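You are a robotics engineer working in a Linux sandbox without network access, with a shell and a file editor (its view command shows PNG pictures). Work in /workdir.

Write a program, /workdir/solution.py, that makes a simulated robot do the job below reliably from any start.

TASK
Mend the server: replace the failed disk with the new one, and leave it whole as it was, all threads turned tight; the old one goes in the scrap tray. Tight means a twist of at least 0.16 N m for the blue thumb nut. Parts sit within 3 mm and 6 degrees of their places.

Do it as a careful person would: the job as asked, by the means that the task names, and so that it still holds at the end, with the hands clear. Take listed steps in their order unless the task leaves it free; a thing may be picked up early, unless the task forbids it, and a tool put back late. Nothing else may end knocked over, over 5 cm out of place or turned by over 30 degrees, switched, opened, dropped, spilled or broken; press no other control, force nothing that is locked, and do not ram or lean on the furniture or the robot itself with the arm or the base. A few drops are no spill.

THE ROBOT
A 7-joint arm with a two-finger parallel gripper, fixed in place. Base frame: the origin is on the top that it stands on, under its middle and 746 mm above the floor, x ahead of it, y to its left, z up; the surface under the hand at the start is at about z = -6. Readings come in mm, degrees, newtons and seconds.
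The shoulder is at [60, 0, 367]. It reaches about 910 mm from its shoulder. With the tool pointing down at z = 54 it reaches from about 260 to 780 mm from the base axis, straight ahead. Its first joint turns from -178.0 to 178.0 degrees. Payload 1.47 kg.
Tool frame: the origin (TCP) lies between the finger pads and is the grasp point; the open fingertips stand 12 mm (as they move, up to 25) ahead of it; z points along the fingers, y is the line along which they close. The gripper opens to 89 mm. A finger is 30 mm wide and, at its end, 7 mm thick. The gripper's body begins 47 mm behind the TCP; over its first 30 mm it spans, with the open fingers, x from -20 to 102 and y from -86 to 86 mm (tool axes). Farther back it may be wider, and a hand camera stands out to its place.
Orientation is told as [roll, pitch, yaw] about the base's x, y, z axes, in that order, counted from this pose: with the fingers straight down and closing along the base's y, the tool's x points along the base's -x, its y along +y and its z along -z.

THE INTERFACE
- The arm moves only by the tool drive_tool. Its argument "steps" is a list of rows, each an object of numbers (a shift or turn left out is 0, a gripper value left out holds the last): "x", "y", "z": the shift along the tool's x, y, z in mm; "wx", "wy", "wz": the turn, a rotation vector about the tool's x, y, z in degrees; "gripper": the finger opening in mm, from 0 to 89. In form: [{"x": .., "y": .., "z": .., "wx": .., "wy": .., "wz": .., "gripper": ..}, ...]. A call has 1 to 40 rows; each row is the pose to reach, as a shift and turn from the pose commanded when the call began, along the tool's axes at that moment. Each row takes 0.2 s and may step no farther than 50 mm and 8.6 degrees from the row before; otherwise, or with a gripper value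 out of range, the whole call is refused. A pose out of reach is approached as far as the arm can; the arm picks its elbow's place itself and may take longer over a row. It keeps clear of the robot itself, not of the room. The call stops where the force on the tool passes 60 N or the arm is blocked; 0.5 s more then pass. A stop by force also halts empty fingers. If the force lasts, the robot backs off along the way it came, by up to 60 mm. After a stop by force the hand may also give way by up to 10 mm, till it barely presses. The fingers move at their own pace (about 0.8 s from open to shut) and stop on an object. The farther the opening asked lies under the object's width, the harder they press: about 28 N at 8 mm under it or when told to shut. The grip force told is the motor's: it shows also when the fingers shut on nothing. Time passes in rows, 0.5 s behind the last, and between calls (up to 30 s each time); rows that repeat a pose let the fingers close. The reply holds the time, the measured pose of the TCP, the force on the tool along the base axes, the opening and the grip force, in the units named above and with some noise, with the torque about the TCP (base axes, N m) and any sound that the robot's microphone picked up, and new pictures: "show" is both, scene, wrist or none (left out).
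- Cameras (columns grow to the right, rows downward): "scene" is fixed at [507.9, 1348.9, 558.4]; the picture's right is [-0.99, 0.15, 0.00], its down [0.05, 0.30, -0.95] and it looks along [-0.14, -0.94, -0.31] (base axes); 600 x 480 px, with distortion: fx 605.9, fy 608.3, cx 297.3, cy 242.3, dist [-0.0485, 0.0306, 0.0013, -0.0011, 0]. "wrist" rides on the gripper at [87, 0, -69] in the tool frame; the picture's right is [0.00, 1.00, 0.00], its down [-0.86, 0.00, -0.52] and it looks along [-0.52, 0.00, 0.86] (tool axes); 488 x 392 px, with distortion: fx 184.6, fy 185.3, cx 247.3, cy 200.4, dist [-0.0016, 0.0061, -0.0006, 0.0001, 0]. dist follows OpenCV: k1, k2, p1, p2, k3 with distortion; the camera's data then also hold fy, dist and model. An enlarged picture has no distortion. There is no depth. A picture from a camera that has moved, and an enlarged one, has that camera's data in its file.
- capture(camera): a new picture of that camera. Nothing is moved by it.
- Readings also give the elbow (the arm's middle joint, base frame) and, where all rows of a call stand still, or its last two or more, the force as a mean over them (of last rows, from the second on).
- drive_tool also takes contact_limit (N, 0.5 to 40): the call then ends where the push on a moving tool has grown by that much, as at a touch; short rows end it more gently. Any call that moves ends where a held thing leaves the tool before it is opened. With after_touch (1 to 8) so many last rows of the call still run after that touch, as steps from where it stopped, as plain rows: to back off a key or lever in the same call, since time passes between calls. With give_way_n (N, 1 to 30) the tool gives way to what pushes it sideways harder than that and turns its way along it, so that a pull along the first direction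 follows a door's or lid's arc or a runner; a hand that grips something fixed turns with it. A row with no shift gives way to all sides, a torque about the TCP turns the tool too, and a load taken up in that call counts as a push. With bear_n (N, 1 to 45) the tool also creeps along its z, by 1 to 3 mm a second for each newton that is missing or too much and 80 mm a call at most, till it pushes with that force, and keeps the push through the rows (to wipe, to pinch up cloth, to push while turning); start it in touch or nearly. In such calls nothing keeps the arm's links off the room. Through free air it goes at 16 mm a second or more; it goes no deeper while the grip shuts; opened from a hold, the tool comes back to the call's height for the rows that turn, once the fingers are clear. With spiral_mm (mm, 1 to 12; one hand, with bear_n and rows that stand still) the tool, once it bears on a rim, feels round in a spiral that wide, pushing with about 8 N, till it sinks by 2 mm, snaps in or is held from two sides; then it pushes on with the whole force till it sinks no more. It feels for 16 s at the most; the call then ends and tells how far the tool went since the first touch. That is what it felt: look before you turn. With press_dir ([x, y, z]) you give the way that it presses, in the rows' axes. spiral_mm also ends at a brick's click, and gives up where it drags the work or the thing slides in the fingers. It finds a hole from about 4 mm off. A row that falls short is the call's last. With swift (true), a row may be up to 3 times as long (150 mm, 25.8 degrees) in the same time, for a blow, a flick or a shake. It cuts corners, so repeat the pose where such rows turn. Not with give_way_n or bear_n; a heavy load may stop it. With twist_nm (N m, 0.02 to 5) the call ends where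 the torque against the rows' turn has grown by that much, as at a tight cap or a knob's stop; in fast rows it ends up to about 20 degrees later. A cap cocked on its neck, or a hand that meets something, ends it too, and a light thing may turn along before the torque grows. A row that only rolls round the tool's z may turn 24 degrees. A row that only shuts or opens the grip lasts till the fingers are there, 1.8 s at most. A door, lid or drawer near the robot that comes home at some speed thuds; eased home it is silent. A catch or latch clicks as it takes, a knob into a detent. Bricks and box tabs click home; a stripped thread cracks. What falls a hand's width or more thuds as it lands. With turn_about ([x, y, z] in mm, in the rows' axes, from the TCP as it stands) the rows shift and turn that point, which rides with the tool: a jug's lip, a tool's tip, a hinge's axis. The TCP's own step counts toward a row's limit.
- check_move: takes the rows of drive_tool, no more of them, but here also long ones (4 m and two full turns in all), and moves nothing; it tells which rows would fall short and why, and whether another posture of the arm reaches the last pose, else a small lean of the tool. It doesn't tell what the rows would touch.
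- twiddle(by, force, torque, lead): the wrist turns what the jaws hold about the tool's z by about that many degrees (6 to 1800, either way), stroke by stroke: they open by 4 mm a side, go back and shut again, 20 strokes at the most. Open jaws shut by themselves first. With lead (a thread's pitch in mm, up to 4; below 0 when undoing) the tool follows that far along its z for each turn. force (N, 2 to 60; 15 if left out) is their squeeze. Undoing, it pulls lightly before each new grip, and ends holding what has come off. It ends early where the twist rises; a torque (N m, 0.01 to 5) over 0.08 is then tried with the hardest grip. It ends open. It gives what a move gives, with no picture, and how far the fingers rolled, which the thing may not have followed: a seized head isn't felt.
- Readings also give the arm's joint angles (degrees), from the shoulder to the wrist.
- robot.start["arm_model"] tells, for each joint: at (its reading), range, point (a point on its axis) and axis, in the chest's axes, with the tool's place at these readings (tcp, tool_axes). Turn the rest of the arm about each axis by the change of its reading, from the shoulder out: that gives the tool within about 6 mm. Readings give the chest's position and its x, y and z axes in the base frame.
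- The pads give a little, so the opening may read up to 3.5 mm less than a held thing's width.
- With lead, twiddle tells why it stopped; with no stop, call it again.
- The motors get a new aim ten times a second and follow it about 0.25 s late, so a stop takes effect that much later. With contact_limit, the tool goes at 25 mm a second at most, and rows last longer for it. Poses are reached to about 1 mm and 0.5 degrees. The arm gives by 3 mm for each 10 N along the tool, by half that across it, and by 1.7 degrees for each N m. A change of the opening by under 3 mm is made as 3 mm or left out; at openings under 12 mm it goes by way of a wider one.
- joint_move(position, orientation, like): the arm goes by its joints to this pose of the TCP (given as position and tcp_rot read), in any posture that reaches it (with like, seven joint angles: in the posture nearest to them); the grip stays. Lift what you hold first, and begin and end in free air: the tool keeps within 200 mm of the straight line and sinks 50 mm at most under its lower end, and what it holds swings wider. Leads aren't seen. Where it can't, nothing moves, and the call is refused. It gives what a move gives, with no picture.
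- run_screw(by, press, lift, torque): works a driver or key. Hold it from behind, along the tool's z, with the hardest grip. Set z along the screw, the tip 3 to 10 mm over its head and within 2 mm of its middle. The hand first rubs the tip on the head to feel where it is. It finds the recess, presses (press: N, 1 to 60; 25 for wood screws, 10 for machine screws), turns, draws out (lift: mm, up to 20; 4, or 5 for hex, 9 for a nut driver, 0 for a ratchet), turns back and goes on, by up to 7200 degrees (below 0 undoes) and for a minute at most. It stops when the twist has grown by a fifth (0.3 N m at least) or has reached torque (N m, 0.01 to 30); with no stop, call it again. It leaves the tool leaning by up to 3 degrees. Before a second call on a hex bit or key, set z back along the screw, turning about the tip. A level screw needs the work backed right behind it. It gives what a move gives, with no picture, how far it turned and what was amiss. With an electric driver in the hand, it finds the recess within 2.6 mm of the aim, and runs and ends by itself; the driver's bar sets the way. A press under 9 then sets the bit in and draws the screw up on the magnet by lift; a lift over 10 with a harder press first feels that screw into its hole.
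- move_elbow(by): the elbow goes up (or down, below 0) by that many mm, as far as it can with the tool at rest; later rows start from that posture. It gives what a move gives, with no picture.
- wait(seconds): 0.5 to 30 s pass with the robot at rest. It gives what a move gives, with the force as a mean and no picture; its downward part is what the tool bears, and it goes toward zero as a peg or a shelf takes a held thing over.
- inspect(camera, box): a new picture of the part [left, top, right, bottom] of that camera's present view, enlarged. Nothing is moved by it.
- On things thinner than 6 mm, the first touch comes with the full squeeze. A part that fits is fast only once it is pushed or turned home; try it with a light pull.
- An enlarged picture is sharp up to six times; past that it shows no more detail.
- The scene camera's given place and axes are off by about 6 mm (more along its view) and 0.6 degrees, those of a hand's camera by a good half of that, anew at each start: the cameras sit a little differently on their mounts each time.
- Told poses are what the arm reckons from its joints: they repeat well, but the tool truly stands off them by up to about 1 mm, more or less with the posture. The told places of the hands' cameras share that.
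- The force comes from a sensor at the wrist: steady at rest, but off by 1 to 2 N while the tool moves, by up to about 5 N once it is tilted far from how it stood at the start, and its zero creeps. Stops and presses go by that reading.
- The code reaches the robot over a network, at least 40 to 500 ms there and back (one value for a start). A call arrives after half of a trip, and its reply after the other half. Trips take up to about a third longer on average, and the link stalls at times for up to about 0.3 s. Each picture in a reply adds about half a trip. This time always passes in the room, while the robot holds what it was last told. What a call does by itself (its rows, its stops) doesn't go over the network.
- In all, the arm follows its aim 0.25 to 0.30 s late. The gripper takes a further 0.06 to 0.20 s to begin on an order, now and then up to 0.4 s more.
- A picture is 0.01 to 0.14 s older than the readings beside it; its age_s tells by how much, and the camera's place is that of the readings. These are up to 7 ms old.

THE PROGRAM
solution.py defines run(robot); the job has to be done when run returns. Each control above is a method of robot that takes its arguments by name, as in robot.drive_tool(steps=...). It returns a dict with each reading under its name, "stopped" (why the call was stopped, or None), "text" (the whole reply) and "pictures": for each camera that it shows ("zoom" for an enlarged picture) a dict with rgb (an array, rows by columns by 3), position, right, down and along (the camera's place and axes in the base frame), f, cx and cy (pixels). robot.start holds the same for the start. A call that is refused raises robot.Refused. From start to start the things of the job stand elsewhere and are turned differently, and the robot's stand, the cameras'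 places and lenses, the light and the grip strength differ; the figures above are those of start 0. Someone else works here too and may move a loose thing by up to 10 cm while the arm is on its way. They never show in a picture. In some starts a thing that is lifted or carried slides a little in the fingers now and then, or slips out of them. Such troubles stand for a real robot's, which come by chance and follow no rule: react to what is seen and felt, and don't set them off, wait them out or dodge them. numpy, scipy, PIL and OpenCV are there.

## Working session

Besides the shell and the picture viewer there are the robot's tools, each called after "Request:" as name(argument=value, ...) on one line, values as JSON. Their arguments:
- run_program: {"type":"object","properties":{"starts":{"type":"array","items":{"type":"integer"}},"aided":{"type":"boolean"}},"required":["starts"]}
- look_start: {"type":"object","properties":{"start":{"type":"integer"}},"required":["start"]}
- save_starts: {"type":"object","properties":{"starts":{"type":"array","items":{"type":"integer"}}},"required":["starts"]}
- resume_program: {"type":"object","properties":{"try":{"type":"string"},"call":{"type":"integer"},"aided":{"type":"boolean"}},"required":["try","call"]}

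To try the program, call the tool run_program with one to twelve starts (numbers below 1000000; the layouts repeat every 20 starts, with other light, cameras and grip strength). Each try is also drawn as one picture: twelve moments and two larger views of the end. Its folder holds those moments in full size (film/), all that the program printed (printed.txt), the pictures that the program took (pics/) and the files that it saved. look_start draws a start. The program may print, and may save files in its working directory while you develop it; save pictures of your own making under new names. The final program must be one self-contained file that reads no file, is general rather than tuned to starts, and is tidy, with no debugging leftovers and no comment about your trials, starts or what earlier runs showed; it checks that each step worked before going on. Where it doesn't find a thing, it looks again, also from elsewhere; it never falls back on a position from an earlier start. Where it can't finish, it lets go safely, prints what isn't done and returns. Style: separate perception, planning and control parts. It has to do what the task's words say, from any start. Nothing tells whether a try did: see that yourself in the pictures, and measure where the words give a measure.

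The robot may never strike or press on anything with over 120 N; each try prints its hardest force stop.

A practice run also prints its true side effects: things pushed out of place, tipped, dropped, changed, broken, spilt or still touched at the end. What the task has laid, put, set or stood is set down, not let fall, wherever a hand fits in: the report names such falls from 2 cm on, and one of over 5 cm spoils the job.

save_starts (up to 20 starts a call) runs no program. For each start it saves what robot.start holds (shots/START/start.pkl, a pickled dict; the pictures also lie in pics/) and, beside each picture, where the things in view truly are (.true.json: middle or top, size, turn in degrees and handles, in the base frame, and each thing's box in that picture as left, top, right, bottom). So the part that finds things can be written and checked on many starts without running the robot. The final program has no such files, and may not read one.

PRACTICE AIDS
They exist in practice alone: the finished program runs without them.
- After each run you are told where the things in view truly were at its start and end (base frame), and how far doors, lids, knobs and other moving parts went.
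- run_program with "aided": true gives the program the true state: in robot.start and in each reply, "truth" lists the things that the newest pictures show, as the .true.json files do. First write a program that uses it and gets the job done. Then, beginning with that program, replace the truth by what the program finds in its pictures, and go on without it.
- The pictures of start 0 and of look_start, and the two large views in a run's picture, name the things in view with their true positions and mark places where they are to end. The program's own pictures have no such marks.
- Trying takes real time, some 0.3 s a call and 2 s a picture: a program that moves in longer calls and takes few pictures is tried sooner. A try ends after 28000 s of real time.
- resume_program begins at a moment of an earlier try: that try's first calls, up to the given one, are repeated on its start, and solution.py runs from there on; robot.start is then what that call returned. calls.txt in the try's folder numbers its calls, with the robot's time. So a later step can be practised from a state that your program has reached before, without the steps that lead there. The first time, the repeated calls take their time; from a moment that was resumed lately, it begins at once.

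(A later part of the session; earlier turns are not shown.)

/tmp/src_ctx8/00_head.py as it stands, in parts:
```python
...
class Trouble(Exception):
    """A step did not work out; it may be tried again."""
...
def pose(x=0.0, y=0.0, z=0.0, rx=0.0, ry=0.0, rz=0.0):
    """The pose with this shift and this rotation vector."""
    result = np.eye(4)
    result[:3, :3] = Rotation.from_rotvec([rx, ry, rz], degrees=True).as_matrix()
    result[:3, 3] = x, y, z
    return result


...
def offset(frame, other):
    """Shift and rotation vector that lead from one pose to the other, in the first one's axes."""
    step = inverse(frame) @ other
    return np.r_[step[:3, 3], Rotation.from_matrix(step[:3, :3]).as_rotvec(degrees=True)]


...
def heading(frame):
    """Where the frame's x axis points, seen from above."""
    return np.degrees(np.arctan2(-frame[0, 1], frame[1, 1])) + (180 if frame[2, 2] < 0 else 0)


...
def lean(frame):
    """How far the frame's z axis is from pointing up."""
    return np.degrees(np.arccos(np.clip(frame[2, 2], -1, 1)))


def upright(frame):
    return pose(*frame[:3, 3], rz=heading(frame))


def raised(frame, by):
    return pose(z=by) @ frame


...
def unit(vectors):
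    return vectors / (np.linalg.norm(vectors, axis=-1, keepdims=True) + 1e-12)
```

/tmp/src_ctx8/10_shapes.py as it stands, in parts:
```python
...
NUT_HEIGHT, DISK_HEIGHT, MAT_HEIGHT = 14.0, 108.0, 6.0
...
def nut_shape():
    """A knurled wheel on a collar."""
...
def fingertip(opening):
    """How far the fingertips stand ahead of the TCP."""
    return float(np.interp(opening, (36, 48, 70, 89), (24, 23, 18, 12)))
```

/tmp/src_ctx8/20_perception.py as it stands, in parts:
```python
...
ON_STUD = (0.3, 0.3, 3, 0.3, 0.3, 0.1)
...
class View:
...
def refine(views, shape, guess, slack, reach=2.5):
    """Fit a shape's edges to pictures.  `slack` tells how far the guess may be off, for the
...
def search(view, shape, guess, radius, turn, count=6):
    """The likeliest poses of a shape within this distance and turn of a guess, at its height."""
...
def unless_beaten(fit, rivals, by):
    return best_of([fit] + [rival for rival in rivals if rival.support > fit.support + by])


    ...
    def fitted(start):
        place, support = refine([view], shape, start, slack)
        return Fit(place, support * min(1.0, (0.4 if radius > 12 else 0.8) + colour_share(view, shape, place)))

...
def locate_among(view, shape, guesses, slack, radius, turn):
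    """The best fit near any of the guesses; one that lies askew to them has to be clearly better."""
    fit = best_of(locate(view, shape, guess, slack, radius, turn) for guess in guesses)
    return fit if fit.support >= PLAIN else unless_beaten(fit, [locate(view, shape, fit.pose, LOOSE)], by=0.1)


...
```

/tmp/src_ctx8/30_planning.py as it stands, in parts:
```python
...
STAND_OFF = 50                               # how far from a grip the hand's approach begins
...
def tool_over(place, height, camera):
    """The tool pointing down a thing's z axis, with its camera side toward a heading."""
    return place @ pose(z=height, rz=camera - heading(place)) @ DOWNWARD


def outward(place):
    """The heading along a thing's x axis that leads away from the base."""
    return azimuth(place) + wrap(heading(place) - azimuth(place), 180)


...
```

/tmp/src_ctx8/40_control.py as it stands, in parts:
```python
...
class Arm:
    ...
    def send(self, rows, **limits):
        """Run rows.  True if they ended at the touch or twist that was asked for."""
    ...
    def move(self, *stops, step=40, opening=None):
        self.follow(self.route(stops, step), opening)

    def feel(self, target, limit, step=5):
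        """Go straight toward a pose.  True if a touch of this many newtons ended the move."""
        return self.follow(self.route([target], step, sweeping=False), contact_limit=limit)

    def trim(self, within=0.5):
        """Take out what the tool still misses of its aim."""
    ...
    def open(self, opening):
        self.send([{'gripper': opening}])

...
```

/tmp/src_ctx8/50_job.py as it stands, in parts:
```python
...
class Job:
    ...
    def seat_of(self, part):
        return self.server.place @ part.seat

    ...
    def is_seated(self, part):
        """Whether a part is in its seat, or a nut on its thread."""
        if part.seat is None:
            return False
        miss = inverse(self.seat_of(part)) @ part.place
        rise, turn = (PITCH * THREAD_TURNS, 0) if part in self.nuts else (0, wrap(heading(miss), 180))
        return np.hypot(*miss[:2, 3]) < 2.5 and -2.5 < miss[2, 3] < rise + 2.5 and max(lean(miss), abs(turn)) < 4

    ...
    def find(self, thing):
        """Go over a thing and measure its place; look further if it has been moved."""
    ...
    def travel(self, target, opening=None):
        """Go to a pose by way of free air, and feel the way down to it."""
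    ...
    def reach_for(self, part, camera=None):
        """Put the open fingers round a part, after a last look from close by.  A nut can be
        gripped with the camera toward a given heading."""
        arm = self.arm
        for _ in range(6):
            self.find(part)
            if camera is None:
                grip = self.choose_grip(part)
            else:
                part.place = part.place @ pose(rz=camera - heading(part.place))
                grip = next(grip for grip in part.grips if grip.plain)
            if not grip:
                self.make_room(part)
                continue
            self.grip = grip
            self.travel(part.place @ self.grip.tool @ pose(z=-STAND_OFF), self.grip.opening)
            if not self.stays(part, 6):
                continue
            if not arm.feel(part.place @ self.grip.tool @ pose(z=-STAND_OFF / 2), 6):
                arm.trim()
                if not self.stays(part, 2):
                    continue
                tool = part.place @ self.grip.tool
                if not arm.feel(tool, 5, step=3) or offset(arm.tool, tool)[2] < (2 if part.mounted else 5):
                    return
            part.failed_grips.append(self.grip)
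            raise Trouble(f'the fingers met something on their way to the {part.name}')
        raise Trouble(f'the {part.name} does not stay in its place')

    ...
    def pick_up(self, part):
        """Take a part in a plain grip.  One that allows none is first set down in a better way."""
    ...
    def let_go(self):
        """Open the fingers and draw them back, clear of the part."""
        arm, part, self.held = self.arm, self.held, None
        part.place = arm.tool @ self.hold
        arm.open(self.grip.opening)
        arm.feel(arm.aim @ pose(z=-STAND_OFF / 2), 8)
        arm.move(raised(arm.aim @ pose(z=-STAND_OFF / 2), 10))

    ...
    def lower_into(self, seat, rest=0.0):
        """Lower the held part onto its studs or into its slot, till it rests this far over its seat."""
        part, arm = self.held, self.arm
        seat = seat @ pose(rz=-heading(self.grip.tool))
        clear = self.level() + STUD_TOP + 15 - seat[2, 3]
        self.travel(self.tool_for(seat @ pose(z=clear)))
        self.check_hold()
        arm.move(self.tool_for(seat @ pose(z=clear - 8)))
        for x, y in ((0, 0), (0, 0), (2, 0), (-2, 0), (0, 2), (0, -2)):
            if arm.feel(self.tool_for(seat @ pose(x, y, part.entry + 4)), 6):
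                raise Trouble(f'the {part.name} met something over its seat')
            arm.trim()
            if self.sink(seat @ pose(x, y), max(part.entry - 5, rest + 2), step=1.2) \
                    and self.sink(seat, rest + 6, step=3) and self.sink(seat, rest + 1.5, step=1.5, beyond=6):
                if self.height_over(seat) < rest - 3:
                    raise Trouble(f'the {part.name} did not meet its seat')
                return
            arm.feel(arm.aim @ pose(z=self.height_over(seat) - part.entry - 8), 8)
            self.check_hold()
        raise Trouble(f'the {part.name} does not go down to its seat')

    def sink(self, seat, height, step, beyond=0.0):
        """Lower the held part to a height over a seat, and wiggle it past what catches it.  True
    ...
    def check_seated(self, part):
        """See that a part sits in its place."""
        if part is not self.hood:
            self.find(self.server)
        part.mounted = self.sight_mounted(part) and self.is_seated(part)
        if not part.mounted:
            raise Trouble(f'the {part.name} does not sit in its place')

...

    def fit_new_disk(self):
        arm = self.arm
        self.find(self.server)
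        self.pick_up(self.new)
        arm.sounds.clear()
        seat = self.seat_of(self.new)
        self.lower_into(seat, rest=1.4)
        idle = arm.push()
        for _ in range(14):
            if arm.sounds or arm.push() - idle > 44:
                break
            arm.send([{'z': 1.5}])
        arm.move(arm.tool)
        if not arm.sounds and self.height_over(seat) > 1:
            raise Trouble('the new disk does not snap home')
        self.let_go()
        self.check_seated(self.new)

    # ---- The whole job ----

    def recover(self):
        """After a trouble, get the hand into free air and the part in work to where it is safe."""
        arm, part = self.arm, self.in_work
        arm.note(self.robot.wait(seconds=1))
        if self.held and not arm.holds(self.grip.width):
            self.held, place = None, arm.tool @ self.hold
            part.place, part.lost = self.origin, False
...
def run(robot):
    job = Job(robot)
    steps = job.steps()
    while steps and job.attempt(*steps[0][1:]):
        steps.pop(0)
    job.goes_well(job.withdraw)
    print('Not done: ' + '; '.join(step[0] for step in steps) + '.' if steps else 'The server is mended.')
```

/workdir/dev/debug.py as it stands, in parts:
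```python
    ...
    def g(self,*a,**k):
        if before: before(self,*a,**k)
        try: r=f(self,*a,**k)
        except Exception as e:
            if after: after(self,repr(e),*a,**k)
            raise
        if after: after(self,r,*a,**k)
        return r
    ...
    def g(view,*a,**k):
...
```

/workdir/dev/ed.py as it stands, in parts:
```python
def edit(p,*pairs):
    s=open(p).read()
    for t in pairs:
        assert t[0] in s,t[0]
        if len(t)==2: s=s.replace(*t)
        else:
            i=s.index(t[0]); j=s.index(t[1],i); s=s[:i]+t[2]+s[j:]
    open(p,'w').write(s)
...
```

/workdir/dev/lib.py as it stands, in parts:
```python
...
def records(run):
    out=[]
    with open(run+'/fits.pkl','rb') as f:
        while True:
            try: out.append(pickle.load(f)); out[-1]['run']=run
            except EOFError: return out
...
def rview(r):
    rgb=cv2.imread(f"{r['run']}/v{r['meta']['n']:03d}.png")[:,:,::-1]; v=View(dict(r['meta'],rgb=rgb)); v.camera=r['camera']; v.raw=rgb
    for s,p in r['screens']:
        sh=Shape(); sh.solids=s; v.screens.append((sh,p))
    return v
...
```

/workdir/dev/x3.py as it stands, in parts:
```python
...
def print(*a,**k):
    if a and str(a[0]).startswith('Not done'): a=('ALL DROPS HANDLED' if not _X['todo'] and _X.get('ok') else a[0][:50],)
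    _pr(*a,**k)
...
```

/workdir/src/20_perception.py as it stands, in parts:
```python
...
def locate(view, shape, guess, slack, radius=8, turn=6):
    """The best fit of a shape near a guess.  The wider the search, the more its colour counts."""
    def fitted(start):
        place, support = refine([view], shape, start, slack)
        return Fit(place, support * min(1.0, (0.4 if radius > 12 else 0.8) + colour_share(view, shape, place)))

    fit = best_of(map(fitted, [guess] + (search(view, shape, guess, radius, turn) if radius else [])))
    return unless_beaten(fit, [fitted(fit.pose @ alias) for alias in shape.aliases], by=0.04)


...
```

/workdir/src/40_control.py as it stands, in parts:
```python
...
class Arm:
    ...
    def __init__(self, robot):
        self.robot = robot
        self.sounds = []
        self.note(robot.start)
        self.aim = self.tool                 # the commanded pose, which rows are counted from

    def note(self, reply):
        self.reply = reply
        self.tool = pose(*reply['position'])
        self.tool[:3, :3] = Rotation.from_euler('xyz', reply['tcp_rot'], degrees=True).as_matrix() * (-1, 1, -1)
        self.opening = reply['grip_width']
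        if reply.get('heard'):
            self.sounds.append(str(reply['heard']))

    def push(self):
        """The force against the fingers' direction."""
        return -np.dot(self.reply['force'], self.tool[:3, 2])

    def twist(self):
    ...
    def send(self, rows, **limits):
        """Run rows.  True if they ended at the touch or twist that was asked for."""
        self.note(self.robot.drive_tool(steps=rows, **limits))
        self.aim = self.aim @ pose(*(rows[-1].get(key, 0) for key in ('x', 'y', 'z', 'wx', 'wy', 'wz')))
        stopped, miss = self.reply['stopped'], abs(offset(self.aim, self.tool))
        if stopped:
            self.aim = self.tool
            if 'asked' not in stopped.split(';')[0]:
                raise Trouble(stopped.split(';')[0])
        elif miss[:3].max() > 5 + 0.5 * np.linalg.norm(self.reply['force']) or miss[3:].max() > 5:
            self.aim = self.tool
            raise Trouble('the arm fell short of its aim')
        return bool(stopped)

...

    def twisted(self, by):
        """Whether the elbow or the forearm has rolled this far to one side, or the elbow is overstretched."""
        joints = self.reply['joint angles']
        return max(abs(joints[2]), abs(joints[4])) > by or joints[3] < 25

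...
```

```bash
cd /workdir; grep -n "v117\|v115\|v119" runs/034_start47/log.txt; python3 dev/mont.py 3 400 runs/034_start47/v115.png runs/034_start47/v117.png runs/034_start47/v119.png; grep -n "def nut_shape" -A22 src/10_shapes.py; grep -n "def disk_shape" -A28 src/10_shapes.py
```

```text
713:  943.8     locate_among v115 first thumb nut sup 0.97 at [-57.8   0.2 147.6   0.    0.1] d [ 0.2   0.22 -0.38 -0.04  0.09 -0.  ] 0.1s
720:  943.8     locate_among v117 second thumb nut sup 1.00 at [  58.3   -1.   165.4 -180.   179.8] d [   0.28   -0.99   17.37    0.   -179.79   -0.08] 0.1s
743:  978.5     locate_among v119 second thumb nut sup 0.98 at [ 58.1  -0.9 148.8  -0.    0.2] d [ 0.12 -0.85  0.77  0.23  0.02  0.  ] 0.1s
167:def nut_shape():
168-    """A knurled wheel on a collar."""
169-    shape = Shape(period=0, aliases=[pose(z=NUT_HEIGHT + 3, ry=180)])
170-    shape.cylinder(0, 0, 12.42, 3, NUT_HEIGHT)
171-    shape.cylinder(0, 0, 5.5, 0, 3)
172-    shape.ring(0, 0, NUT_HEIGHT, 12.42, count=50)
173-    shape.ring(0, 0, 3, 12.42, count=38)
174-    for z in (0, NUT_HEIGHT):
175-        shape.ring(0, 0, z, 2.8, count=24)
176-    shape.paint('blue', (-7, 7), (-7, 0, 7), (3, NUT_HEIGHT))
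177-    shape.paint('blue', (-8.8, 8.8), (-8.8, 8.8), (5, 8.5, 12))
178-    return shape
179-
180-
181-def disk_shape(colour, tint=ANY):
182-    """A disk with its light face toward x.  Cap and tags have a colour; the foot is keyed."""
183-    shape = Shape(aliases=[pose(rz=180)])
184-    shape.box(0, 0, 7, 70, 0, 107.7)
185-    for side, change in ((-1, tint), (1, DARKER)):
186-        shape.line((side * 3.5, -33, 107.7), (side * 3.5, 33, 107.7))
187-        shape.line((-2.7, side * 35, 107.7), (2.7, side * 35, 107.7), step=0.8)
188-        shape.line((side * 3.5, -33, 100), (side * 3.5, 33, 100), step=6)
189-        for way in (-1, 1):
181:def disk_shape(colour, tint=ANY):
182-    """A disk with its light face toward x.  Cap and tags have a colour; the foot is keyed."""
183-    shape = Shape(aliases=[pose(rz=180)])
184-    shape.box(0, 0, 7, 70, 0, 107.7)
185-    for side, change in ((-1, tint), (1, DARKER)):
186-        shape.line((side * 3.5, -33, 107.7), (side * 3.5, 33, 107.7))
187-        shape.line((-2.7, side * 35, 107.7), (2.7, side * 35, 107.7), step=0.8)
188-        shape.line((side * 3.5, -33, 100), (side * 3.5, 33, 100), step=6)
189-        for way in (-1, 1):
190-            shape.line((way * 3.5, side * 35, 3), (way * 3.5, side * 35, 106), step=4)
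191-            shape.line((side * 4.4, -21, 89 + 8 * way), (side * 4.4, 21, 89 + 8 * way), (0, 0, -way), change)
192-            shape.line((side * 4.4, 22 * way, 82), (side * 4.4, 22 * way, 96), (0, -way, 0), change)
193-    shape.line((3.5, -33, 4.3), (3.5, 33, 4.3), (0, 0, 1), LIGHTER)
194-    shape.line((3.5, -33, 0), (3.5, 33, 0), step=4)
195-    shape.line((-3.5, -22, 4), (-3.5, 11, 4))
196-    shape.line((-3.5, 13, 0), (-3.5, 33, 0))
197-    angle = np.radians(np.arange(-70, 71, 7))
198-    out = np.c_[0 * angle, np.sin(angle), -np.cos(angle)]
199-    shape.add((-4.2, 0, 68.5) + 14.3 * out, np.cross((1, 0, 0), out), -out, LIGHTER)
200-    shape.paint(colour, [0], (-30, -22, 22, 30), [DISK_HEIGHT])
201-    shape.paint(colour, (-3.5, 3.5), np.arange(-28, 29, 8), [104])
202-    return shape
203-
204-
205-def failed_disk_shape():
206-    shape = disk_shape('red', (1, 0, 0))
207-    shape.paint('not red', (-3.5, 3.5), (-24, -8, 8, 24), (15, 40, 65))
208-    return shape
209-
```

View /workdir/pics/a.png

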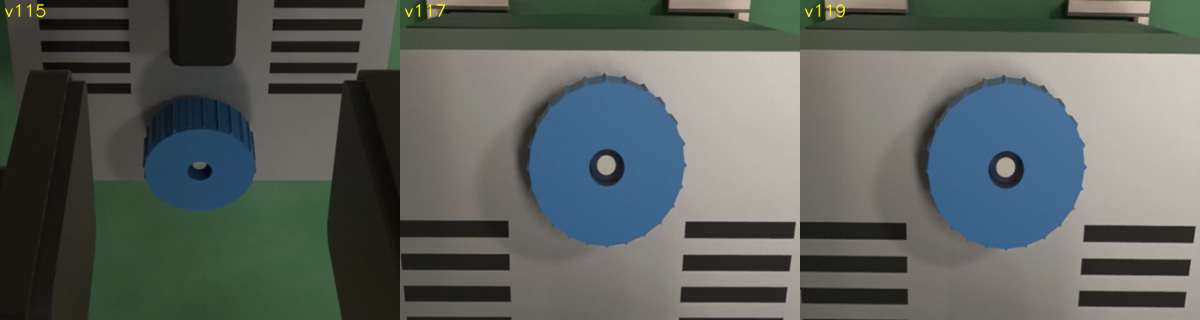

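```bash
cd /workdir; cat dev/lib.py | head -70; cat src/00_head.py | sed -n 1,90p
```

```text
import glob,pickle,sys,time
for _f in sorted(glob.glob('/workdir/src/[0-3]*.py')): exec(compile(open(_f).read(),_f,'exec'))
np.set_printoptions(suppress=True,precision=2,linewidth=170)
def load(f,mount=np.eye(4)):
    d=pickle.load(open(f,'rb')); T=np.eye(4); T[:3,:3]=d['R']; T[:3,3]=d['p']
    v=View(d['pic'],mount,[(hand_shape(d['grip']),T)]); v.tool=T; v.raw=d['pic']['rgb']; v.truth=d.get('truth'); return v
def draw(v,items,k=2,gamma=0.7):
    im=(255*(v.raw[:,:,::-1]/255.)**gamma).astype('u1'); im=cv2.resize(im,None,fx=k,fy=k,interpolation=cv2.INTER_CUBIC)
    for shape,place in items:
        e=v.visible_edges(shape,place)
        if not len(e): continue
        px,n,s=v.trace(e,place); m=match_edges(v,e,place,0.6); err=misfit(v,m,inverse(v.camera)@place)
        for p,q,w,r in zip(px,n,m.weights,err):
            t=q[::-1]*(1,-1)*1.5; a=((p-t+.5)*k-.5)*16; b=((p+t+.5)*k-.5)*16
            cv2.line(im,tuple(a.astype(int)),tuple(b.astype(int)),(0,255,0) if w>0 and abs(r)<.45 else (0,0,255),1,cv2.LINE_AA,4)
    return im
def sheet(ims,n,f='/workdir/pics/a.png'):
    h=max(i.shape[0] for i in ims); w=max(i.shape[1] for i in ims)
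    ims=[cv2.copyMakeBorder(i,0,h-i.shape[0],0,w-i.shape[1],0) for i in ims]
    while len(ims)%n: ims.append(0*ims[0])
    cv2.imwrite(f,np.vstack([np.hstack(ims[i:i+n]) for i in range(0,len(ims),n)]))
_add=Shape.add
def _add2(self,points,along,inward,change):
    self.groups=getattr(self,'groups',[])+[(len(self.edges),len(self.edges)+len(points))]; _add(self,points,along,inward,change)
Shape.add=_add2
def groups(v,shape,place,reach=1.0):
    for a,b in shape.groups:
        e=shape.edges[a:b].copy(); mid=e[:,:3].mean(0); r=np.linalg.norm(e[0,:3]-mid)
        if not e[:,6:9].any():
            lo,hi=shape.bounds(); e[:,6:9]=unit(((lo+hi)/2-e[:,:3])*(1,1,0))
        e=e[v.shows(shape,place,e[:,:3])]
        if len(e)<3: continue
        m=match_edges(v,e,place,reach); err=misfit(v,m,inverse(v.camera)@place); ok=m.weights>0
        print('     ',mid.round(1),'r%.1f'%r,len(e),'found %.2f'%ok.mean(),'outward %.2f +- %.2f'%(np.median(err[ok]),err[ok].std()) if ok.any() else '')
def records(run):
    out=[]
    with open(run+'/fits.pkl','rb') as f:
        while True:
            try: out.append(pickle.load(f)); out[-1]['run']=run
            except EOFError: return out
SH={'server':case_shape,'mat':mat_shape,'scrap tray':tray_shape,'hood':hood_shape,'fan deck':fan_shape,'clamp bar':bar_shape,'failed disk':failed_disk_shape,'new disk':lambda:disk_shape('deep green',(0,1,0)),'good disk':lambda:disk_shape('grey'),'stud':stud_shape,'first thumb nut':nut_shape,'second thumb nut':nut_shape}
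def rview(r):
    rgb=cv2.imread(f"{r['run']}/v{r['meta']['n']:03d}.png")[:,:,::-1]; v=View(dict(r['meta'],rgb=rgb)); v.camera=r['camera']; v.raw=rgb
    for s,p in r['screens']:
        sh=Shape(); sh.solids=s; v.screens.append((sh,p))
    return v
def label(im,t): cv2.putText(im,t,(4,18),0,0.6,(0,0,0),3,cv2.LINE_AA); cv2.putText(im,t,(4,18),0,0.6,(0,255,255),1,cv2.LINE_AA); return im
"""Mend the server: open it, swap the failed disk for the new one, and close it again.

The file has five parts: geometry, the shapes of the things, perception, planning and
control.  Lengths are in mm and angles in degrees; a pose is a 4 x 4 matrix.
"""
from collections import namedtuple
from itertools import combinations, product

import cv2
import numpy as np
from scipy.optimize import least_squares
from scipy.spatial.transform import Rotation


class Trouble(Exception):
    """A step did not work out; it may be tried again."""


# ======================================================================================
# Geometry
# ======================================================================================

def pose(x=0.0, y=0.0, z=0.0, rx=0.0, ry=0.0, rz=0.0):
    """The pose with this shift and this rotation vector."""
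    result = np.eye(4)
    result[:3, :3] = Rotation.from_rotvec([rx, ry, rz], degrees=True).as_matrix()
    result[:3, 3] = x, y, z
    return result


def poses(steps):
    """Many poses at once, from rows of a shift and a rotation vector."""
    result = np.tile(np.eye(4), (len(steps), 1, 1))
    result[:, :3, :3] = Rotation.from_rotvec(steps[:, 3:], degrees=True).as_matrix()
    result[:, :3, 3] = steps[:, :3]
    return result


def inverse(frame):
    return np.linalg.inv(frame)


def offset(frame, other):
    """Shift and rotation vector that lead from one pose to the other, in the first one's axes."""
    step = inverse(frame) @ other
    return np.r_[step[:3, 3], Rotation.from_matrix(step[:3, :3]).as_rotvec(degrees=True)]


def carry(frame, points):
    """Points given in a frame, in the axes that the frame is given in."""
    return np.asarray(points, float) @ frame[:3, :3].T + frame[:3, 3]


def heading(frame):
    """Where the frame's x axis points, seen from above."""
    return np.degrees(np.arctan2(-frame[0, 1], frame[1, 1])) + (180 if frame[2, 2] < 0 else 0)


def bearing(vector):
    return np.degrees(np.arctan2(vector[1], vector[0]))


def lean(frame):
    """How far the frame's z axis is from pointing up."""
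    return np.degrees(np.arccos(np.clip(frame[2, 2], -1, 1)))


def upright(frame):
    return pose(*frame[:3, 3], rz=heading(frame))


def raised(frame, by):
    return pose(z=by) @ frame


def wrap(angle, period=360.0):
    return (angle + period / 2) % period - period / 2


def unit(vectors):
    return vectors / (np.linalg.norm(vectors, axis=-1, keepdims=True) + 1e-12)
```

```bash
cd /workdir; cat src/30_planning.py
```

```text
# ======================================================================================
# Planning: poses of things in, poses of the tool out
# ======================================================================================

DOWNWARD = pose(rx=180)                      # turns an upright frame into a tool's, and back
SHOULDER = (60.0, 0.0, 367.0)
WRIST_BEHIND, WRIST_ASIDE = 247, 76          # from the TCP to the middle of the wrist
ARM_LENGTH = 630                             # from the shoulder to the wrist, with the elbow still bent
STAND_OFF = 50                               # how far from a grip the hand's approach begins
WRIST_EASY, WRIST_LIMIT = 130, 165           # how far the camera turns from facing away from the base
NO_SHIFT = np.zeros((1, 3))

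# Points of the bench along the mat's near side, in the mat's frame, whose y leads away from the robot.
APRON = np.array([(x, y, -MAT_HEIGHT) for x in range(-320, 321, 10) for y in range(-355, -144, 10)], float)

# The tool's pose in a part's frame, the width held and the opening that clears it.  A part is
# worked with in a plain grip; the others serve to free it or to turn it upright.
Grip = namedtuple('Grip', 'tool width opening plain')

# The ways in which a part can rest, with the number of quarter turns that right it.
ATTITUDES = ((pose(), 0), (pose(ry=90), 1), (pose(ry=-90), 1), (pose(rx=180), 2), (pose(rx=90), 2), (pose(rx=-90), 2))


class Thing:
    """Something on the bench, and where it was last seen.  A part of the server also has grips,
    a seat in the server's frame, the height over it at which it meets its guides, and the
    hardest pull (N) that it may take to get it out."""

    def __init__(self, name, shape, grips=(), seat=None, entry=0.0, pull=10):
        self.name, self.shape, self.grips = name, shape, grips
        self.seat, self.entry, self.pull = seat, entry, pull
        self.place, self.failed_grips, self.pushed_toward = None, [], []
        self.mounted, self.lost = seat is not None, False

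    def middle(self):
        return carry(self.place, self.shape.middle())

    def failures(self, grip):
        return sum(grip is other for other in self.failed_grips)


def grips_at(side, tip, width, opening, turns=(0, 180), tilts=range(-60, 61, 15), plain=()):
    """Grips across a frame's y, from the side that its z points to and tilted either way.  The
    fingers reach down to `tip` over the frame.  Untilted, those turned by `plain` are plain."""
    grips = []
    for turn, tilt in product(turns, tilts):
        corner = FINGER_WIDTH / 2 * np.sin(np.radians(tilt))
        tool = side @ pose(rz=turn) @ pose(-corner, 0, tip + abs(corner), ry=tilt) @ pose(z=fingertip(width))
        grips.append(Grip(tool @ DOWNWARD, width, opening, tilt == 0 and turn in plain))
    return grips


def nut_grips():
    rim = pose(z=8.5, ry=90)
    grips = grips_at(rim, -7, 24.5, 33) + grips_at(rim, 6.3, 11, 26, (90, 270))
    for flip, turn in product((0, 1), range(0, 360, 30)):
        side = pose(z=NUT_HEIGHT * flip, rx=180 * flip) @ pose(rz=turn)
        grips += grips_at(side, 2.5, 24.5, 33, [0], (-30, 0, 30), plain=() if flip else [0])
        for shift, tip, tilt in ((7, 2.5, 0), (-7, 2.5, 0), (3, 2.5, 40), (-3, 2.5, -40), (3.5 * flip - 8, 0.8, -60)):
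            grips += grips_at(side @ pose(shift), tip, 24.5, 33, [0], [tilt])
    return grips


def hood_grips():
    grips = grips_at(pose(), 66, 14, 32, plain=(0, 180))
    for side in (-1, 1):
        grips += grips_at(pose(y=side * 42, rx=180), -24, 2, 22) + grips_at(pose(z=32, rx=side * 90), 20, 64, 76)
    return grips


def fan_grips():
    grips = grips_at(pose(), 2, 48, 60, plain=(0, 180)) + grips_at(pose(z=14, rx=180), 2, 48, 60)
    for side in (-1, 1):
        grips += grips_at(pose(side * 61), 2, 24, 34) + grips_at(pose(side * 61, z=14, rx=180), 2, 24, 34)
        grips += grips_at(pose(z=7, rx=side * 90), 0, 14, 28)
    return grips


def bar_grips():
    grips = grips_at(pose(), 1.8, 24, 36, plain=(0, 180)) + grips_at(pose(z=10, rx=180), 1.2, 24, 36)
    for side in (-1, 1):
        grips += grips_at(pose(side * 55), 1.8, 24, 34) + grips_at(pose(side * 55, z=10, rx=180), 1.2, 24, 34)
        grips += grips_at(pose(z=5, rx=side * 90), -10, 10, 24)
    return grips


def disk_grips(plain=(0, 180)):
    grips = grips_at(pose(), 89, 70, 80, plain=plain)
    for side in (-1, 1):
        grips += grips_at(pose(y=side * 22, rz=90), 88, 7, 22)
        for z in (30, 60, 90):
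            grips += grips_at(pose(z=z, ry=side * 90), -2.7, 70, 79)
    return grips


def polar(point):
    """A point's distance and direction from the arm's first axis, and its height."""
    way = np.subtract(point, SHOULDER)
    return np.array([np.hypot(*way[:2]), bearing(way), point[2]])


def from_polar(distance, direction, z):
    return carry(pose(*SHOULDER[:2], rz=direction), (distance, 0, z))


def azimuth(place):
    """The heading that leads straight away from the base at a place: easiest for the wrist."""
    return polar(place[:3, 3])[1]


def tool_over(place, height, camera):
    """The tool pointing down a thing's z axis, with its camera side toward a heading."""
    return place @ pose(z=height, rz=camera - heading(place)) @ DOWNWARD


def outward(place):
    """The heading along a thing's x axis that leads away from the base."""
    return azimuth(place) + wrap(heading(place) - azimuth(place), 180)


def lookout(point, height, camera):
    """The tool tilted so that the hand camera looks straight down, near a point."""
    return tool_over(pose(*point), height, camera) @ pose(ry=30)


def stretch(tool, shifts):
    """How far the wrist is from the shoulder, for each shift of a tool pose."""
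    x, y, z = carry(inverse(tool), SHOULDER - shifts).T
    return np.hypot(np.hypot(x, y) - WRIST_ASIDE, z + WRIST_BEHIND)


def leeway(tool, shifts=NO_SHIFT):
    """How far the wrist is from being too near, too far or turned too much, for each shift of a tool pose."""
    wrist = (carry(tool, (0, 0, -WRIST_BEHIND)) + shifts - SHOULDER).T
    swing = abs(wrap(heading(tool) - bearing((tool[:3, 3] + shifts - SHOULDER).T)))
    return np.min([np.hypot(*wrist[:2]) - 250, ARM_LENGTH - stretch(tool, shifts), 3 * (WRIST_EASY - swing)], axis=0)


def drawn_in(tool):
    """A tool pose, moved toward the base as far as the arm's length demands."""
    shifts = carry(pose(rz=azimuth(tool)), np.outer(range(0, 200, 4), (-1, 0, 0)))
    return pose(*shifts[np.argmax(stretch(tool, shifts) < ARM_LENGTH + 5)]) @ tool


def within_reach(point, mat, nearest, farthest):
    """A point, moved as far as needed to lie in a ring round the base and not behind the mat."""
    for _ in range(4):
        distance, direction, z = polar(carry(mat, carry(inverse(mat), point).clip((-330, -500, -99), (330, 130, 999))))
        point = from_polar(np.clip(distance, nearest, farthest), direction, z)
    return point


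def stations(point, z, mat):
    """Tool poses at a height from which the hand camera sees a point from three sides."""
    for x, y in ((70, 70), (-150, 50), (-20, -150)):
        at = pose(*within_reach(carry(pose(*point[:2], z, rz=polar(point)[1]), (x, y, 0)), mat, 330, 610))
        ahead, _, up = carry(inverse(at @ pose(rz=azimuth(at))), point)
        yield tool_over(at, 0, azimuth(at)) @ pose(ry=20 + np.degrees(np.arctan2(ahead - 70, 80 - up)))


def at_rest(shape, attitude):
    """The pose of a shape that rests in an attitude, around the origin."""
    low, high = extent(*shape.bounds(), attitude)
    return pose(*-(low + high)[:2] / 2, -low[2]) @ attitude


def scatter(shape, last, point, radius, level, tumbles):
    """A great many poses near a point that a shape may have come to from its last one: at rest on
    the level, and if it tumbles, also propped up in any way."""
    random, count = np.random.default_rng(0), 10000 + 150 * radius
    flat = pose(*point[:2], level) @ poses(random.uniform(-1, 1, (count, 6)) * (radius, radius, 0, 0, 0, 180))
    if not tumbles:
        return flat
    groups = [flat @ at_rest(shape, attitude) for attitude, _ in ATTITUDES]
    for spread in (8, 30, 50, 120):
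        shifts = random.uniform(point - radius, point + radius, (count, 3))
        shifts[:, 2] = random.uniform(*np.maximum(point[2] + (-radius, min(radius, 60)), level), count)
        turns = random.normal(0, (spread, spread, spread / 2), (count, 3))
        groups.append(poses(np.c_[shifts, turns]) @ pose(*-carry(last, shape.middle())) @ last)
    return np.concatenate(groups)


def stroke_ends(stud, server):
    """The widest two camera headings between which the wrist can roll over a stud, such that
    the fingers open clear of the hood's handle at both."""
    away = bearing(stud[:2, 3])
    free = [camera for camera in away + np.arange(-WRIST_EASY, WRIST_EASY + 1)
            if abs(wrap(camera - heading(server), 180)) < 52]
    return free[0], free[-1]


def lying_disk(middle):
    """The four ways in which a disk can lie flat along a frame's x axis, around its origin."""
    return [middle @ pose(rz=way) @ pose(-DISK_HEIGHT / 2, 0, 4, ry=90) @ pose(rz=face)
            for way, face in product((0, 180), repeat=2)]


def extent(low, high, frame):
    """The upright box around a box that is given in a frame."""
    corners = carry(frame, list(product(*zip(low, high))))
    return corners.min(0), corners.max(0)


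def backdrop(mat):
    """Shape and pose of the space behind the mat, where the leaflet leans back toward the wall."""
    return block_shape((0, 100, 660, 200, 0, 400)), mat @ pose(y=170, rx=-32)


def boxes_of(bodies):
    """Middles, and half edges as columns, of the solids of (shape, pose) pairs."""
    solids = [(place, low, high) for shape, place in bodies for low, high, _ in shape.solids]
    return (np.array([carry(place, (low + high) / 2) for place, low, high in solids]),
            np.array([place[:3, :3] * (high - low) / 2 for place, low, high in solids]))


def undersides(bodies):
    """How far down each solid of the bodies reaches."""
    middles, halves = boxes_of(bodies)
    return middles[:, 2] - abs(halves[:, 2]).sum(1)


def clearance(bodies, obstacles, shifts=NO_SHIFT):
    """The least gap between bodies and obstacles, both (shape, pose) pairs, for each shift of the
    bodies.  Two boxes are as far apart as along the axis that separates them best."""
    middles, halves = boxes_of(bodies)
    own = unit(halves.transpose(0, 2, 1))
    room = np.full(len(shifts), 99.0)
    for middle, half in zip(*boxes_of(obstacles)):
        other = np.broadcast_to(unit(half.T), own.shape)
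        axes = np.hstack([own, other, unit(np.cross(own[:, :, None], other[:, None]).reshape(-1, 9, 3) + 1e-9)])
        apart = abs(axes @ (shifts.T + (middles - middle)[..., None]))
        gaps = apart - (abs(axes @ halves) + abs(axes @ half)).sum(2, keepdims=True)
        room = np.minimum(room, gaps.max(1).min(0))
    return room


def approach(grip, place):
    """The hand in a grip on a part at a place, and on its way there, as (shape, pose) pairs."""
    return [(hand_shape(grip.opening), place @ grip.tool @ pose(z=-back)) for back in (0, STAND_OFF)]


def clears_bench(grip, place, level):
    """Whether the hand comes from above and stays over a level; the fingertips may just touch."""
    heights = undersides(approach(grip, place)[:1]) - level
    return lean(place @ grip.tool @ DOWNWARD) < 72 and heights.min() > -4 and np.delete(heights, (0, 2)).min() > 8


def best_attitude(part, grip):
    """The most nearly upright pose that a grip can set a part down in, and the turns still left."""
    for attitude, turns_left in ATTITUDES:
        place = at_rest(part.shape, attitude)
        if clears_bench(grip, place, 0):
            return place, turns_left
    return None, None


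def grip_choices(part, place, level, away, obstacles=()):
    """The grips that there is room for on a part at a place, those first that get it on best.
    `away` is the camera heading that is easiest for the wrist."""
    ranked = []
    for grip in part.grips:
        tool, hands = place @ grip.tool, approach(grip, place)
        swing = abs(wrap(heading(tool) - away))
        if swing > WRIST_LIMIT or not clears_bench(grip, place, level):
            continue
        rest, turns_left = best_attitude(part, grip)
        room = clearance(hands, obstacles)[0]
        fits = not part.shape.period or clearance(hands[:1], [(part.shape, place)])[0] > 0.5
        if rest is not None and room > 1.5 and fits:
            tilt = max(lean(tool @ DOWNWARD), lean(rest @ grip.tool @ DOWNWARD))
            lever = np.linalg.norm(carry(grip.tool, (0, 0, fingertip(grip.width))) - part.shape.middle())
            effort = 1000 * turns_left + 300 * (not grip.plain) + 150 * (grip.width < 12) + 1500 * (swing > WRIST_EASY)
            ranked.append((effort + tilt + lever + swing / 4 - 8 * min(room, 10), grip))
    return [grip for _, grip in sorted(ranked, key=lambda entry: entry[0])]


def parking_poses(part, grip, away):
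    """The ways to set a held part down at the origin, each with the grip that takes it up again;
    those first that get it on best and are easiest for the wrist."""
    options = []
    for turn in range(0, 360, 45):
        place = pose(rz=away + turn) @ best_attitude(part, grip)[0]
        for later in grip_choices(part, place, 0, away)[:1]:
            swings = [wrap(heading(place @ each.tool) - away) for each in (grip, later)]
            if max(np.abs(swings)) < 100:
                effort = 1000 * best_attitude(part, later)[1] + 300 * (not later.plain) + np.hypot(*swings)
                options.append((effort, place, later))
    return [option[1:] for option in sorted(options, key=lambda option: option[0])]


def parking_place(part, grip, away, mat, obstacles):
    """A place near the server, on the mat or else beside it, where a held part can be set down and
    taken up again clear of the obstacles."""
    areas = mat_shape().bounds(), (APRON.min(0), APRON.max(0))
    for (place, later), (low, high) in product(parking_poses(part, grip, away), areas):
        hands = approach(grip, place) + approach(later, place)
        bodies = hands + [(part.shape.hull(), place)]
        corners = np.array([extent(*solid[:2], pose(rz=-heading(mat)) @ where)
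                            for shape, where in bodies for solid in shape.solids])
        footprint = corners[corners[:, 0, 2] < 10].reshape(-1, 3)
        grid = np.array(list(product(np.arange(low[0], high[0], 8), np.arange(low[1], high[1], 8), high[2:])))
        inside = np.minimum(high - grid - footprint.max(0), grid + footprint.min(0) - low)[:, :2].min(1)
        spots = carry(mat, grid)
        limits = [leeway(tool, spots) for _, tool in hands]
        room = np.min(limits + [clearance(bodies, obstacles, spots), inside + 10], axis=0)
        best = np.argmax(30 * np.minimum(room, 22) - np.linalg.norm(grid, axis=1))
        if room[best] >= 16:
            return pose(*spots[best]) @ place
    raise Trouble(f'there is no room to set the {part.name} down')


def fingers_behind(part, level, way, obstacles):
    """Tool poses with the shut fingers behind a part, from which they can follow it along some
    shifts; upright ones first."""
    frame, tools = pose(*part.middle()[:2], level, rz=bearing(way[-1])), []
    low, high = extent(*part.shape.bounds(), inverse(frame) @ part.place)
    for aside in (0, -0.5, 0.5, -0.9, 0.9):
        turns = (90, 270) if aside else (90, 270, 0, 180)
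        for grip in grips_at(pose(low[0] - 19, aside * high[1]), 4.5, 0, 0, turns, range(-40, 41, 10)):
            hands = approach(grip, frame)
            if leeway(frame @ grip.tool, way).min() > 0 and clears_bench(grip, frame, level) \
                    and min(*clearance(hands, obstacles, way), *clearance(hands, [(part.shape, part.place)])) > 3:
                tools.append(frame @ grip.tool)
    return sorted(tools, key=lambda tool: round(lean(tool @ DOWNWARD)))


def pushes(part, level, mat, obstacles):
    """Ways to push a part to where it is easy to grip: the tool's first pose, and its shift.  Short
    ones come first, those in a direction already tried or over the mat's rim last."""
    ranked = []
    for direction, length in product(heading(mat) + np.arange(0, 360, 90), range(10, 171, 20)):
        ahead = pose(rz=direction)[:3, 0]
        goal, way = pose(*length * ahead) @ part.place, np.linspace(0, (length + 20) * ahead, 9)
        room = clearance([(part.shape.hull(), part.place)], obstacles, way)
        if room.min() < min(room[0], 3) - 4:
            continue
        tools = [goal @ grip.tool for grip in grip_choices(part, goal, level, azimuth(goal), obstacles)]
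        tilts = [lean(tool @ DOWNWARD) for tool in tools if leeway(tool)[0] > 10]
        if tilts:
            outside = np.abs(extent(*part.shape.bounds(), inverse(mat) @ goal)) > mat_shape().bounds()[1] - 4
            tried = part.pushed_toward.count(round(bearing(ahead)))
            ranked.append((length + 3 * min(tilts) + 200 * outside[:, :2].any() + 40 * tried, way))
    for _, way in sorted(ranked, key=lambda entry: entry[0]):
        for tool in fingers_behind(part, level, way, obstacles)[:2]:
            yield tool, way[-1]


def tipping_path(tray, hold, side, last_tilt):
    """Tool poses that stand the held disk's foot on the tray's floor and then lay it back, so
    that it swivels between the pads.  `hold` is its pose in the tool's frame; the hand ends at
    the tray's end toward the camera (side 1) or at the other (-1)."""
    along = upright(tray) @ pose(rz=90)
    frame = along @ pose(rz=outward(along) - heading(along))
    swivel = np.array([0, 0, 9.0])
    foot = hold[:3, 3] - swivel
    length, askew = np.hypot(foot[0], foot[2]), np.degrees(np.arctan2(foot[0], foot[2]))
    angles = np.arange(28, 76.1, 1.5)
    path = []
    for angle, tilt in zip(angles, np.linspace(angles[0] + side * askew, last_tilt, len(angles))):
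        sine, cosine = np.sin(np.radians(angle)), np.cos(np.radians(angle))
        at = (side * (length * sine - DISK_HEIGHT / 2), 0, 4 + 3.5 * sine + length * cosine)
        path.append(frame @ pose(*at, ry=side * tilt) @ DOWNWARD @ pose(*-swivel))
    return path


def glide(start, end, spin, step, sweeping):
    """Poses from one tool pose to another, turning by `spin` about the vertical on the way.  They
    lie evenly on the straight line, or else sweep round the base, with a soft start and end."""
    first, last = (polar(tool[:3, 3]) if sweeping else tool[:3, 3] for tool in (start, end))
    length = np.linalg.norm((last - first) * (1, np.radians(max(first[0], last[0])) if sweeping else 1, 1))
    tilt = offset(start, pose(rz=-spin) @ end)[3:]
    count = max(length / step, (abs(spin) + np.linalg.norm(tilt)) / max(8, step / 6), 1e-6)
    count = int(np.ceil(count + (1.5 if sweeping and count > 0.2 else 0)))
    pace = np.minimum(np.arange(1, count + 1), np.arange(count, 0, -1)).clip(None, 2.5 if sweeping else 1)
    path = []
    for share in np.cumsum(pace) / pace.sum():
        between, point = pose(rz=share * spin) @ start @ pose(0, 0, 0, *share * tilt), first + share * (last - first)
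        between[:3, 3] = from_polar(*point) if sweeping else point
        path.append(between)
    return path
```

```bash
cd /workdir; cat > dev/t24.py <<'E'
exec(open('/workdir/dev/lib.py').read())
from multiprocessing import Pool
def one(run):
    out=[]; sh=nut_shape(); al=sh.aliases[0]; sh.aliases=[]
    for r in records(run):
        if 'nut' not in r['name'] or r['fn']!='locate_among': continue
        if 20<lean(r['pose'])<160 or r['support']<.6: continue
        v=rview(r); g,slack,rad,turn=r['args']
        f=locate_among(v,sh,g,slack,rad,turn); a=refine([v],sh,f.pose@al,slack)
        eye=unit(v.camera[:3,3]-f.pose[:3,3])
        out.append((run[-11:],r['meta']['n'],lean(g[0])>90,lean(r['pose'])>90,slack==ON_STUD,f.support,a.support,np.degrees(np.arccos(eye[2])),(f.pose-g[0])[2,3]))
    return out
with Pool(8) as p: R=sum(p.map(one,sorted(sum([glob.glob(f'/workdir/runs/{a}_start*') for a in sys.argv[1:]],[]))),[])
print(len(R))
d=np.array([r[6]-r[5] for r in R]); print(np.percentile(d,[1,10,50,90,99]))
for r in R:
    if r[6]-r[5]>0.01 or r[2]!=r[3]: print(r[:5],np.array(r[5:]))
E
OMP_NUM_THREADS=1 python3 dev/t24.py 034 033 031; nproc
```

```text
646
[-0.21 -0.17 -0.13 -0.02  0.02]
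('/031_start5', 33, np.False_, np.False_, False) [ 0.94  0.95  9.54 -0.03]
('/031_start9', 60, np.False_, np.False_, True) [0.97 1.   9.2  0.24]
('/033_start6', 45, np.False_, np.False_, True) [0.99 1.   8.66 1.65]
('/033_start9', 45, np.False_, np.False_, True) [0.97 0.99 9.14 0.21]
('034_start47', 100, np.False_, np.False_, True) [0.97 1.   9.69 0.57]
('034_start47', 117, np.False_, np.True_, True) [0.95 1.   9.41 0.76]
('034_start47', 119, np.False_, np.False_, True) [0.98 0.99 9.29 0.77]
('034_start47', 123, np.False_, np.False_, True) [0.97 1.   9.26 0.43]
('034_start49', 121, np.False_, np.False_, True) [0.98 1.   9.77 0.81]
('034_start53', 111, np.False_, np.True_, True) [0.95 1.   9.3  0.52]
('034_start53', 112, np.True_, np.False_, False) [ 0.82  0.99 29.16 -0.82]
('034_start53', 114, np.False_, np.False_, True) [0.98 1.   8.99 0.69]
('034_start53', 118, np.False_, np.False_, True) [0.98 0.99 9.04 0.68]
('034_start53', 135, np.False_, np.False_, True) [0.97 0.99 8.9  0.58]
('034_start54', 121, np.False_, np.False_, True) [0.99 1.   9.18 0.42]
2
```

```bash
cd /workdir; cat > dev/rest.py <<'E'
import re,glob,sys,numpy as np,collections
S={'hood':84,'fan deck':132,'clamp bar':122,'new disk':15.4,'first thumb nut':154,'second thumb nut':154}
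D=collections.defaultdict(list)
for f in sorted(sum([glob.glob(f'/workdir/runs/{r}_*/log.txt') for r in sys.argv[1:]],[])):
    z=None;low=False
    for l in open(f):
        m=re.search(r'-> \[\s*(.*?)\]',l)
        if m: z=float(m.group(1).split()[2])
        m=re.search(r'locate_held v\d+ (.*) sup .* at \[\s*(.*?)\]',l)
        if m: nm=m.group(1); h=z-float(m.group(2).split()[2])
        if '> lower_into' in l: low=True
        if '!!' in l: low=False
        if '> let_go' in l and low: D[nm].append(round(z-h-S[nm],1)); low=False
for k,v in D.items(): print(k,sorted(v))
E
python3 dev/rest.py 028 034; grep -n "DISK_SEAT\b.*=\|DISK_HEIGHT.*=\|def fingertip" -A2 src/10_shapes.py; grep -ho "snap.*\|pop.*\|thud.*" runs/034_*/log.txt | sort | uniq -c
```

```text
new disk [-8.9, -5.7, -5.6, -3.1, -2.8, -2.8, -2.5, -2.5, -2.5, -2.4, -2.4, -2.4, -2.3, -2.2, -2.1, -2.0, -2.0, -1.9, -1.9, -1.8, -1.7, -1.7, -1.6, -1.4]
clamp bar [-0.2, -0.2, -0.2, -0.1, -0.1, 0.1, 0.1, 0.1, 0.2, 0.2, 0.2, 0.2, 0.2, 0.3, 0.3, 0.3, 0.3, 0.4, 0.4, 0.5, 0.6, 0.8, 1.2, 1.4]
fan deck [-0.9, -0.8, -0.6, -0.6, -0.5, -0.5, -0.5, -0.5, -0.5, -0.5, -0.4, -0.4, -0.4, -0.4, -0.3, -0.3, -0.2, -0.1, -0.1, 0.0, 0.1, 0.2, 0.4, 0.4]
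hood [0.5, 0.6, 0.6, 0.7, 0.7, 0.7, 0.8, 0.9, 0.9, 1.0, 1.1, 1.1, 1.1, 1.2, 1.2, 1.2, 1.3, 1.3, 1.3, 1.4, 1.5, 1.5, 1.6]
second thumb nut [-2.6, -2.2, -1.9, -1.8, -1.8, -1.7, -1.6, -1.6, -1.4, -1.4, -1.3, -1.3, -1.3, -1.3, -1.3, -1.3, -1.3, -1.2, -0.9, -0.8, 1.0, 1.3, 1.4]
first thumb nut [-2.0, -2.0, -1.9, -1.7, -1.7, -1.7, -1.6, -1.5, -1.5, -1.5, -1.5, -1.4, -1.3, -1.3, -1.3, -1.3, -1.3, -1.2, -1.1, -1.0, 1.1, 1.2, 1.2]
104:DISK_SEAT, BAR_SEAT, FAN_SEAT, HOOD_SEAT, NUT_SEAT = 14.0, 122.0, 132.0, 84.0, 148.0
105:NUT_HEIGHT, DISK_HEIGHT, MAT_HEIGHT = 14.0, 108.0, 6.0
106-FINGER_WIDTH = 30.0
107-
--
275:def fingertip(opening):
276-    """How far the fingertips stand ahead of the TCP."""
277-    return float(np.interp(opening, (36, 48, 70, 89), (24, 23, 18, 12)))
     12 pop
     12 snap
      1 thud
```

```bash
cd /workdir; cat > /tmp/e.py <<'E'
exec(open('/workdir/dev/ed.py').read())
edit(P,("    return unless_beaten(fit, [fitted(fit.pose @ alias) for alias in shape.aliases], by=0.04)",
"    return unless_beaten(fit, [fitted(fit.pose @ alias) for alias in shape.aliases], by=0.04 if shape.period else 0.1)"))
edit(C,("        self.sounds = []\n","        self.sound = ''                      # what was last heard\n"),
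("""        if reply.get('heard'):
            self.sounds.append(str(reply['heard']))

    def push(self):
        \"\"\"The force against the fingers' direction.\"\"\"
        return -np.dot(self.reply['force'], self.tool[:3, 2])
""","""        self.sound = str(reply.get('heard') or self.sound)
"""),
("5 + 0.5 * np.linalg.norm(self.reply['force'])","5 + np.linalg.norm(self.reply['force'])"),
("""    def twisted(self, by):""",'''    def press(self, limit):
        """From a touch, press straight on until something snaps or this force is reached; then ease off."""
        start, idle = self.aim, np.array(self.reply['force'])
        for _ in range(20):
            x, y, z = (self.reply['force'] - idle) @ self.tool[:3, :3]
            if 'snap' in self.sound or -z > limit or offset(start, self.tool)[2] > 5:
                break
            self.send([{'x': 0.3 * x, 'y': 0.3 * y, 'z': 2.5}])
        self.move(start, step=10)

    def twisted(self, by):'''))
edit(J,("""            else:
                part.place = part.place @ pose(rz=camera - heading(part.place))
""","""            elif not self.is_seated(part):
                raise Trouble(f'the {part.name} is not on its stud')
            else:
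                part.place = part.place @ pose(rz=camera - heading(part.place))
"""),
("self.sink(seat, rest + 1.5, step=1.5, beyond=6)","self.sink(seat, rest + 2.5, step=1.5, beyond=8)"),
("< rest - 3:","< rest - 4:"),
("    def fit_new_disk(self):","    # ---- The whole job ----",'''    def fit_new_disk(self):
        self.find(self.server)
        self.pick_up(self.new)
        self.arm.sound = ''
        self.lower_into(self.seat_of(self.new), rest=1)
        self.let_go()
        self.check_seated(self.new)
        if 'snap' not in self.arm.sound:
            self.press_home(self.new)
        if 'snap' not in self.arm.sound:
            self.new.mounted = False
            raise Trouble('the new disk does not snap home')

    def press_home(self, disk):
        """Press on a disk's cap with the shut fingers."""
        arm, tool = self.arm, tool_over(upright(disk.place), DISK_HEIGHT + fingertip(0), outward(disk.place))
        self.travel(raised(tool, STAND_OFF + 10), opening=1)
        arm.trim()
        if arm.feel(raised(tool, 5), 5) or not arm.feel(raised(tool, -8), 4, step=1.5):
            raise Trouble(f'the fingers did not meet the cap of the {disk.name}')
        arm.press(46)
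        arm.feel(raised(tool, STAND_OFF), 10)

'''))
E
cat dev/ed.py; python3 /tmp/e.py; grep -n "push()\|sounds" src/* dev/*.py; sed -n '/def press_home/,/def recover/p' src/50_job.py; dev/build.sh; grep -n "" runs/034_start44/calls.txt | sed -n '1,3p'
```

```text
def edit(p,*pairs):
    s=open(p).read()
    for t in pairs:
        assert t[0] in s,t[0]
        if len(t)==2: s=s.replace(*t)
        else:
            i=s.index(t[0]); j=s.index(t[1],i); s=s[:i]+t[2]+s[j:]
    open(p,'w').write(s)
H,S,P,L,C,J=['/workdir/src/'+n+'.py' for n in ('00_head','10_shapes','20_perception','30_planning','40_control','50_job')]
    def press_home(self, disk):
        """Press on a disk's cap with the shut fingers."""
        arm, tool = self.arm, tool_over(upright(disk.place), DISK_HEIGHT + fingertip(0), outward(disk.place))
        self.travel(raised(tool, STAND_OFF + 10), opening=1)
        arm.trim()
        if arm.feel(raised(tool, 5), 5) or not arm.feel(raised(tool, -8), 4, step=1.5):
            raise Trouble(f'the fingers did not meet the cap of the {disk.name}')
        arm.press(46)
        arm.feel(raised(tool, STAND_OFF), 10)

    # ---- The whole job ----

    def recover(self):
2148 solution.py
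1:1 5.3 s drive_tool
2:2 7.1 s joint_move
3:3 7.2 s inspect
```

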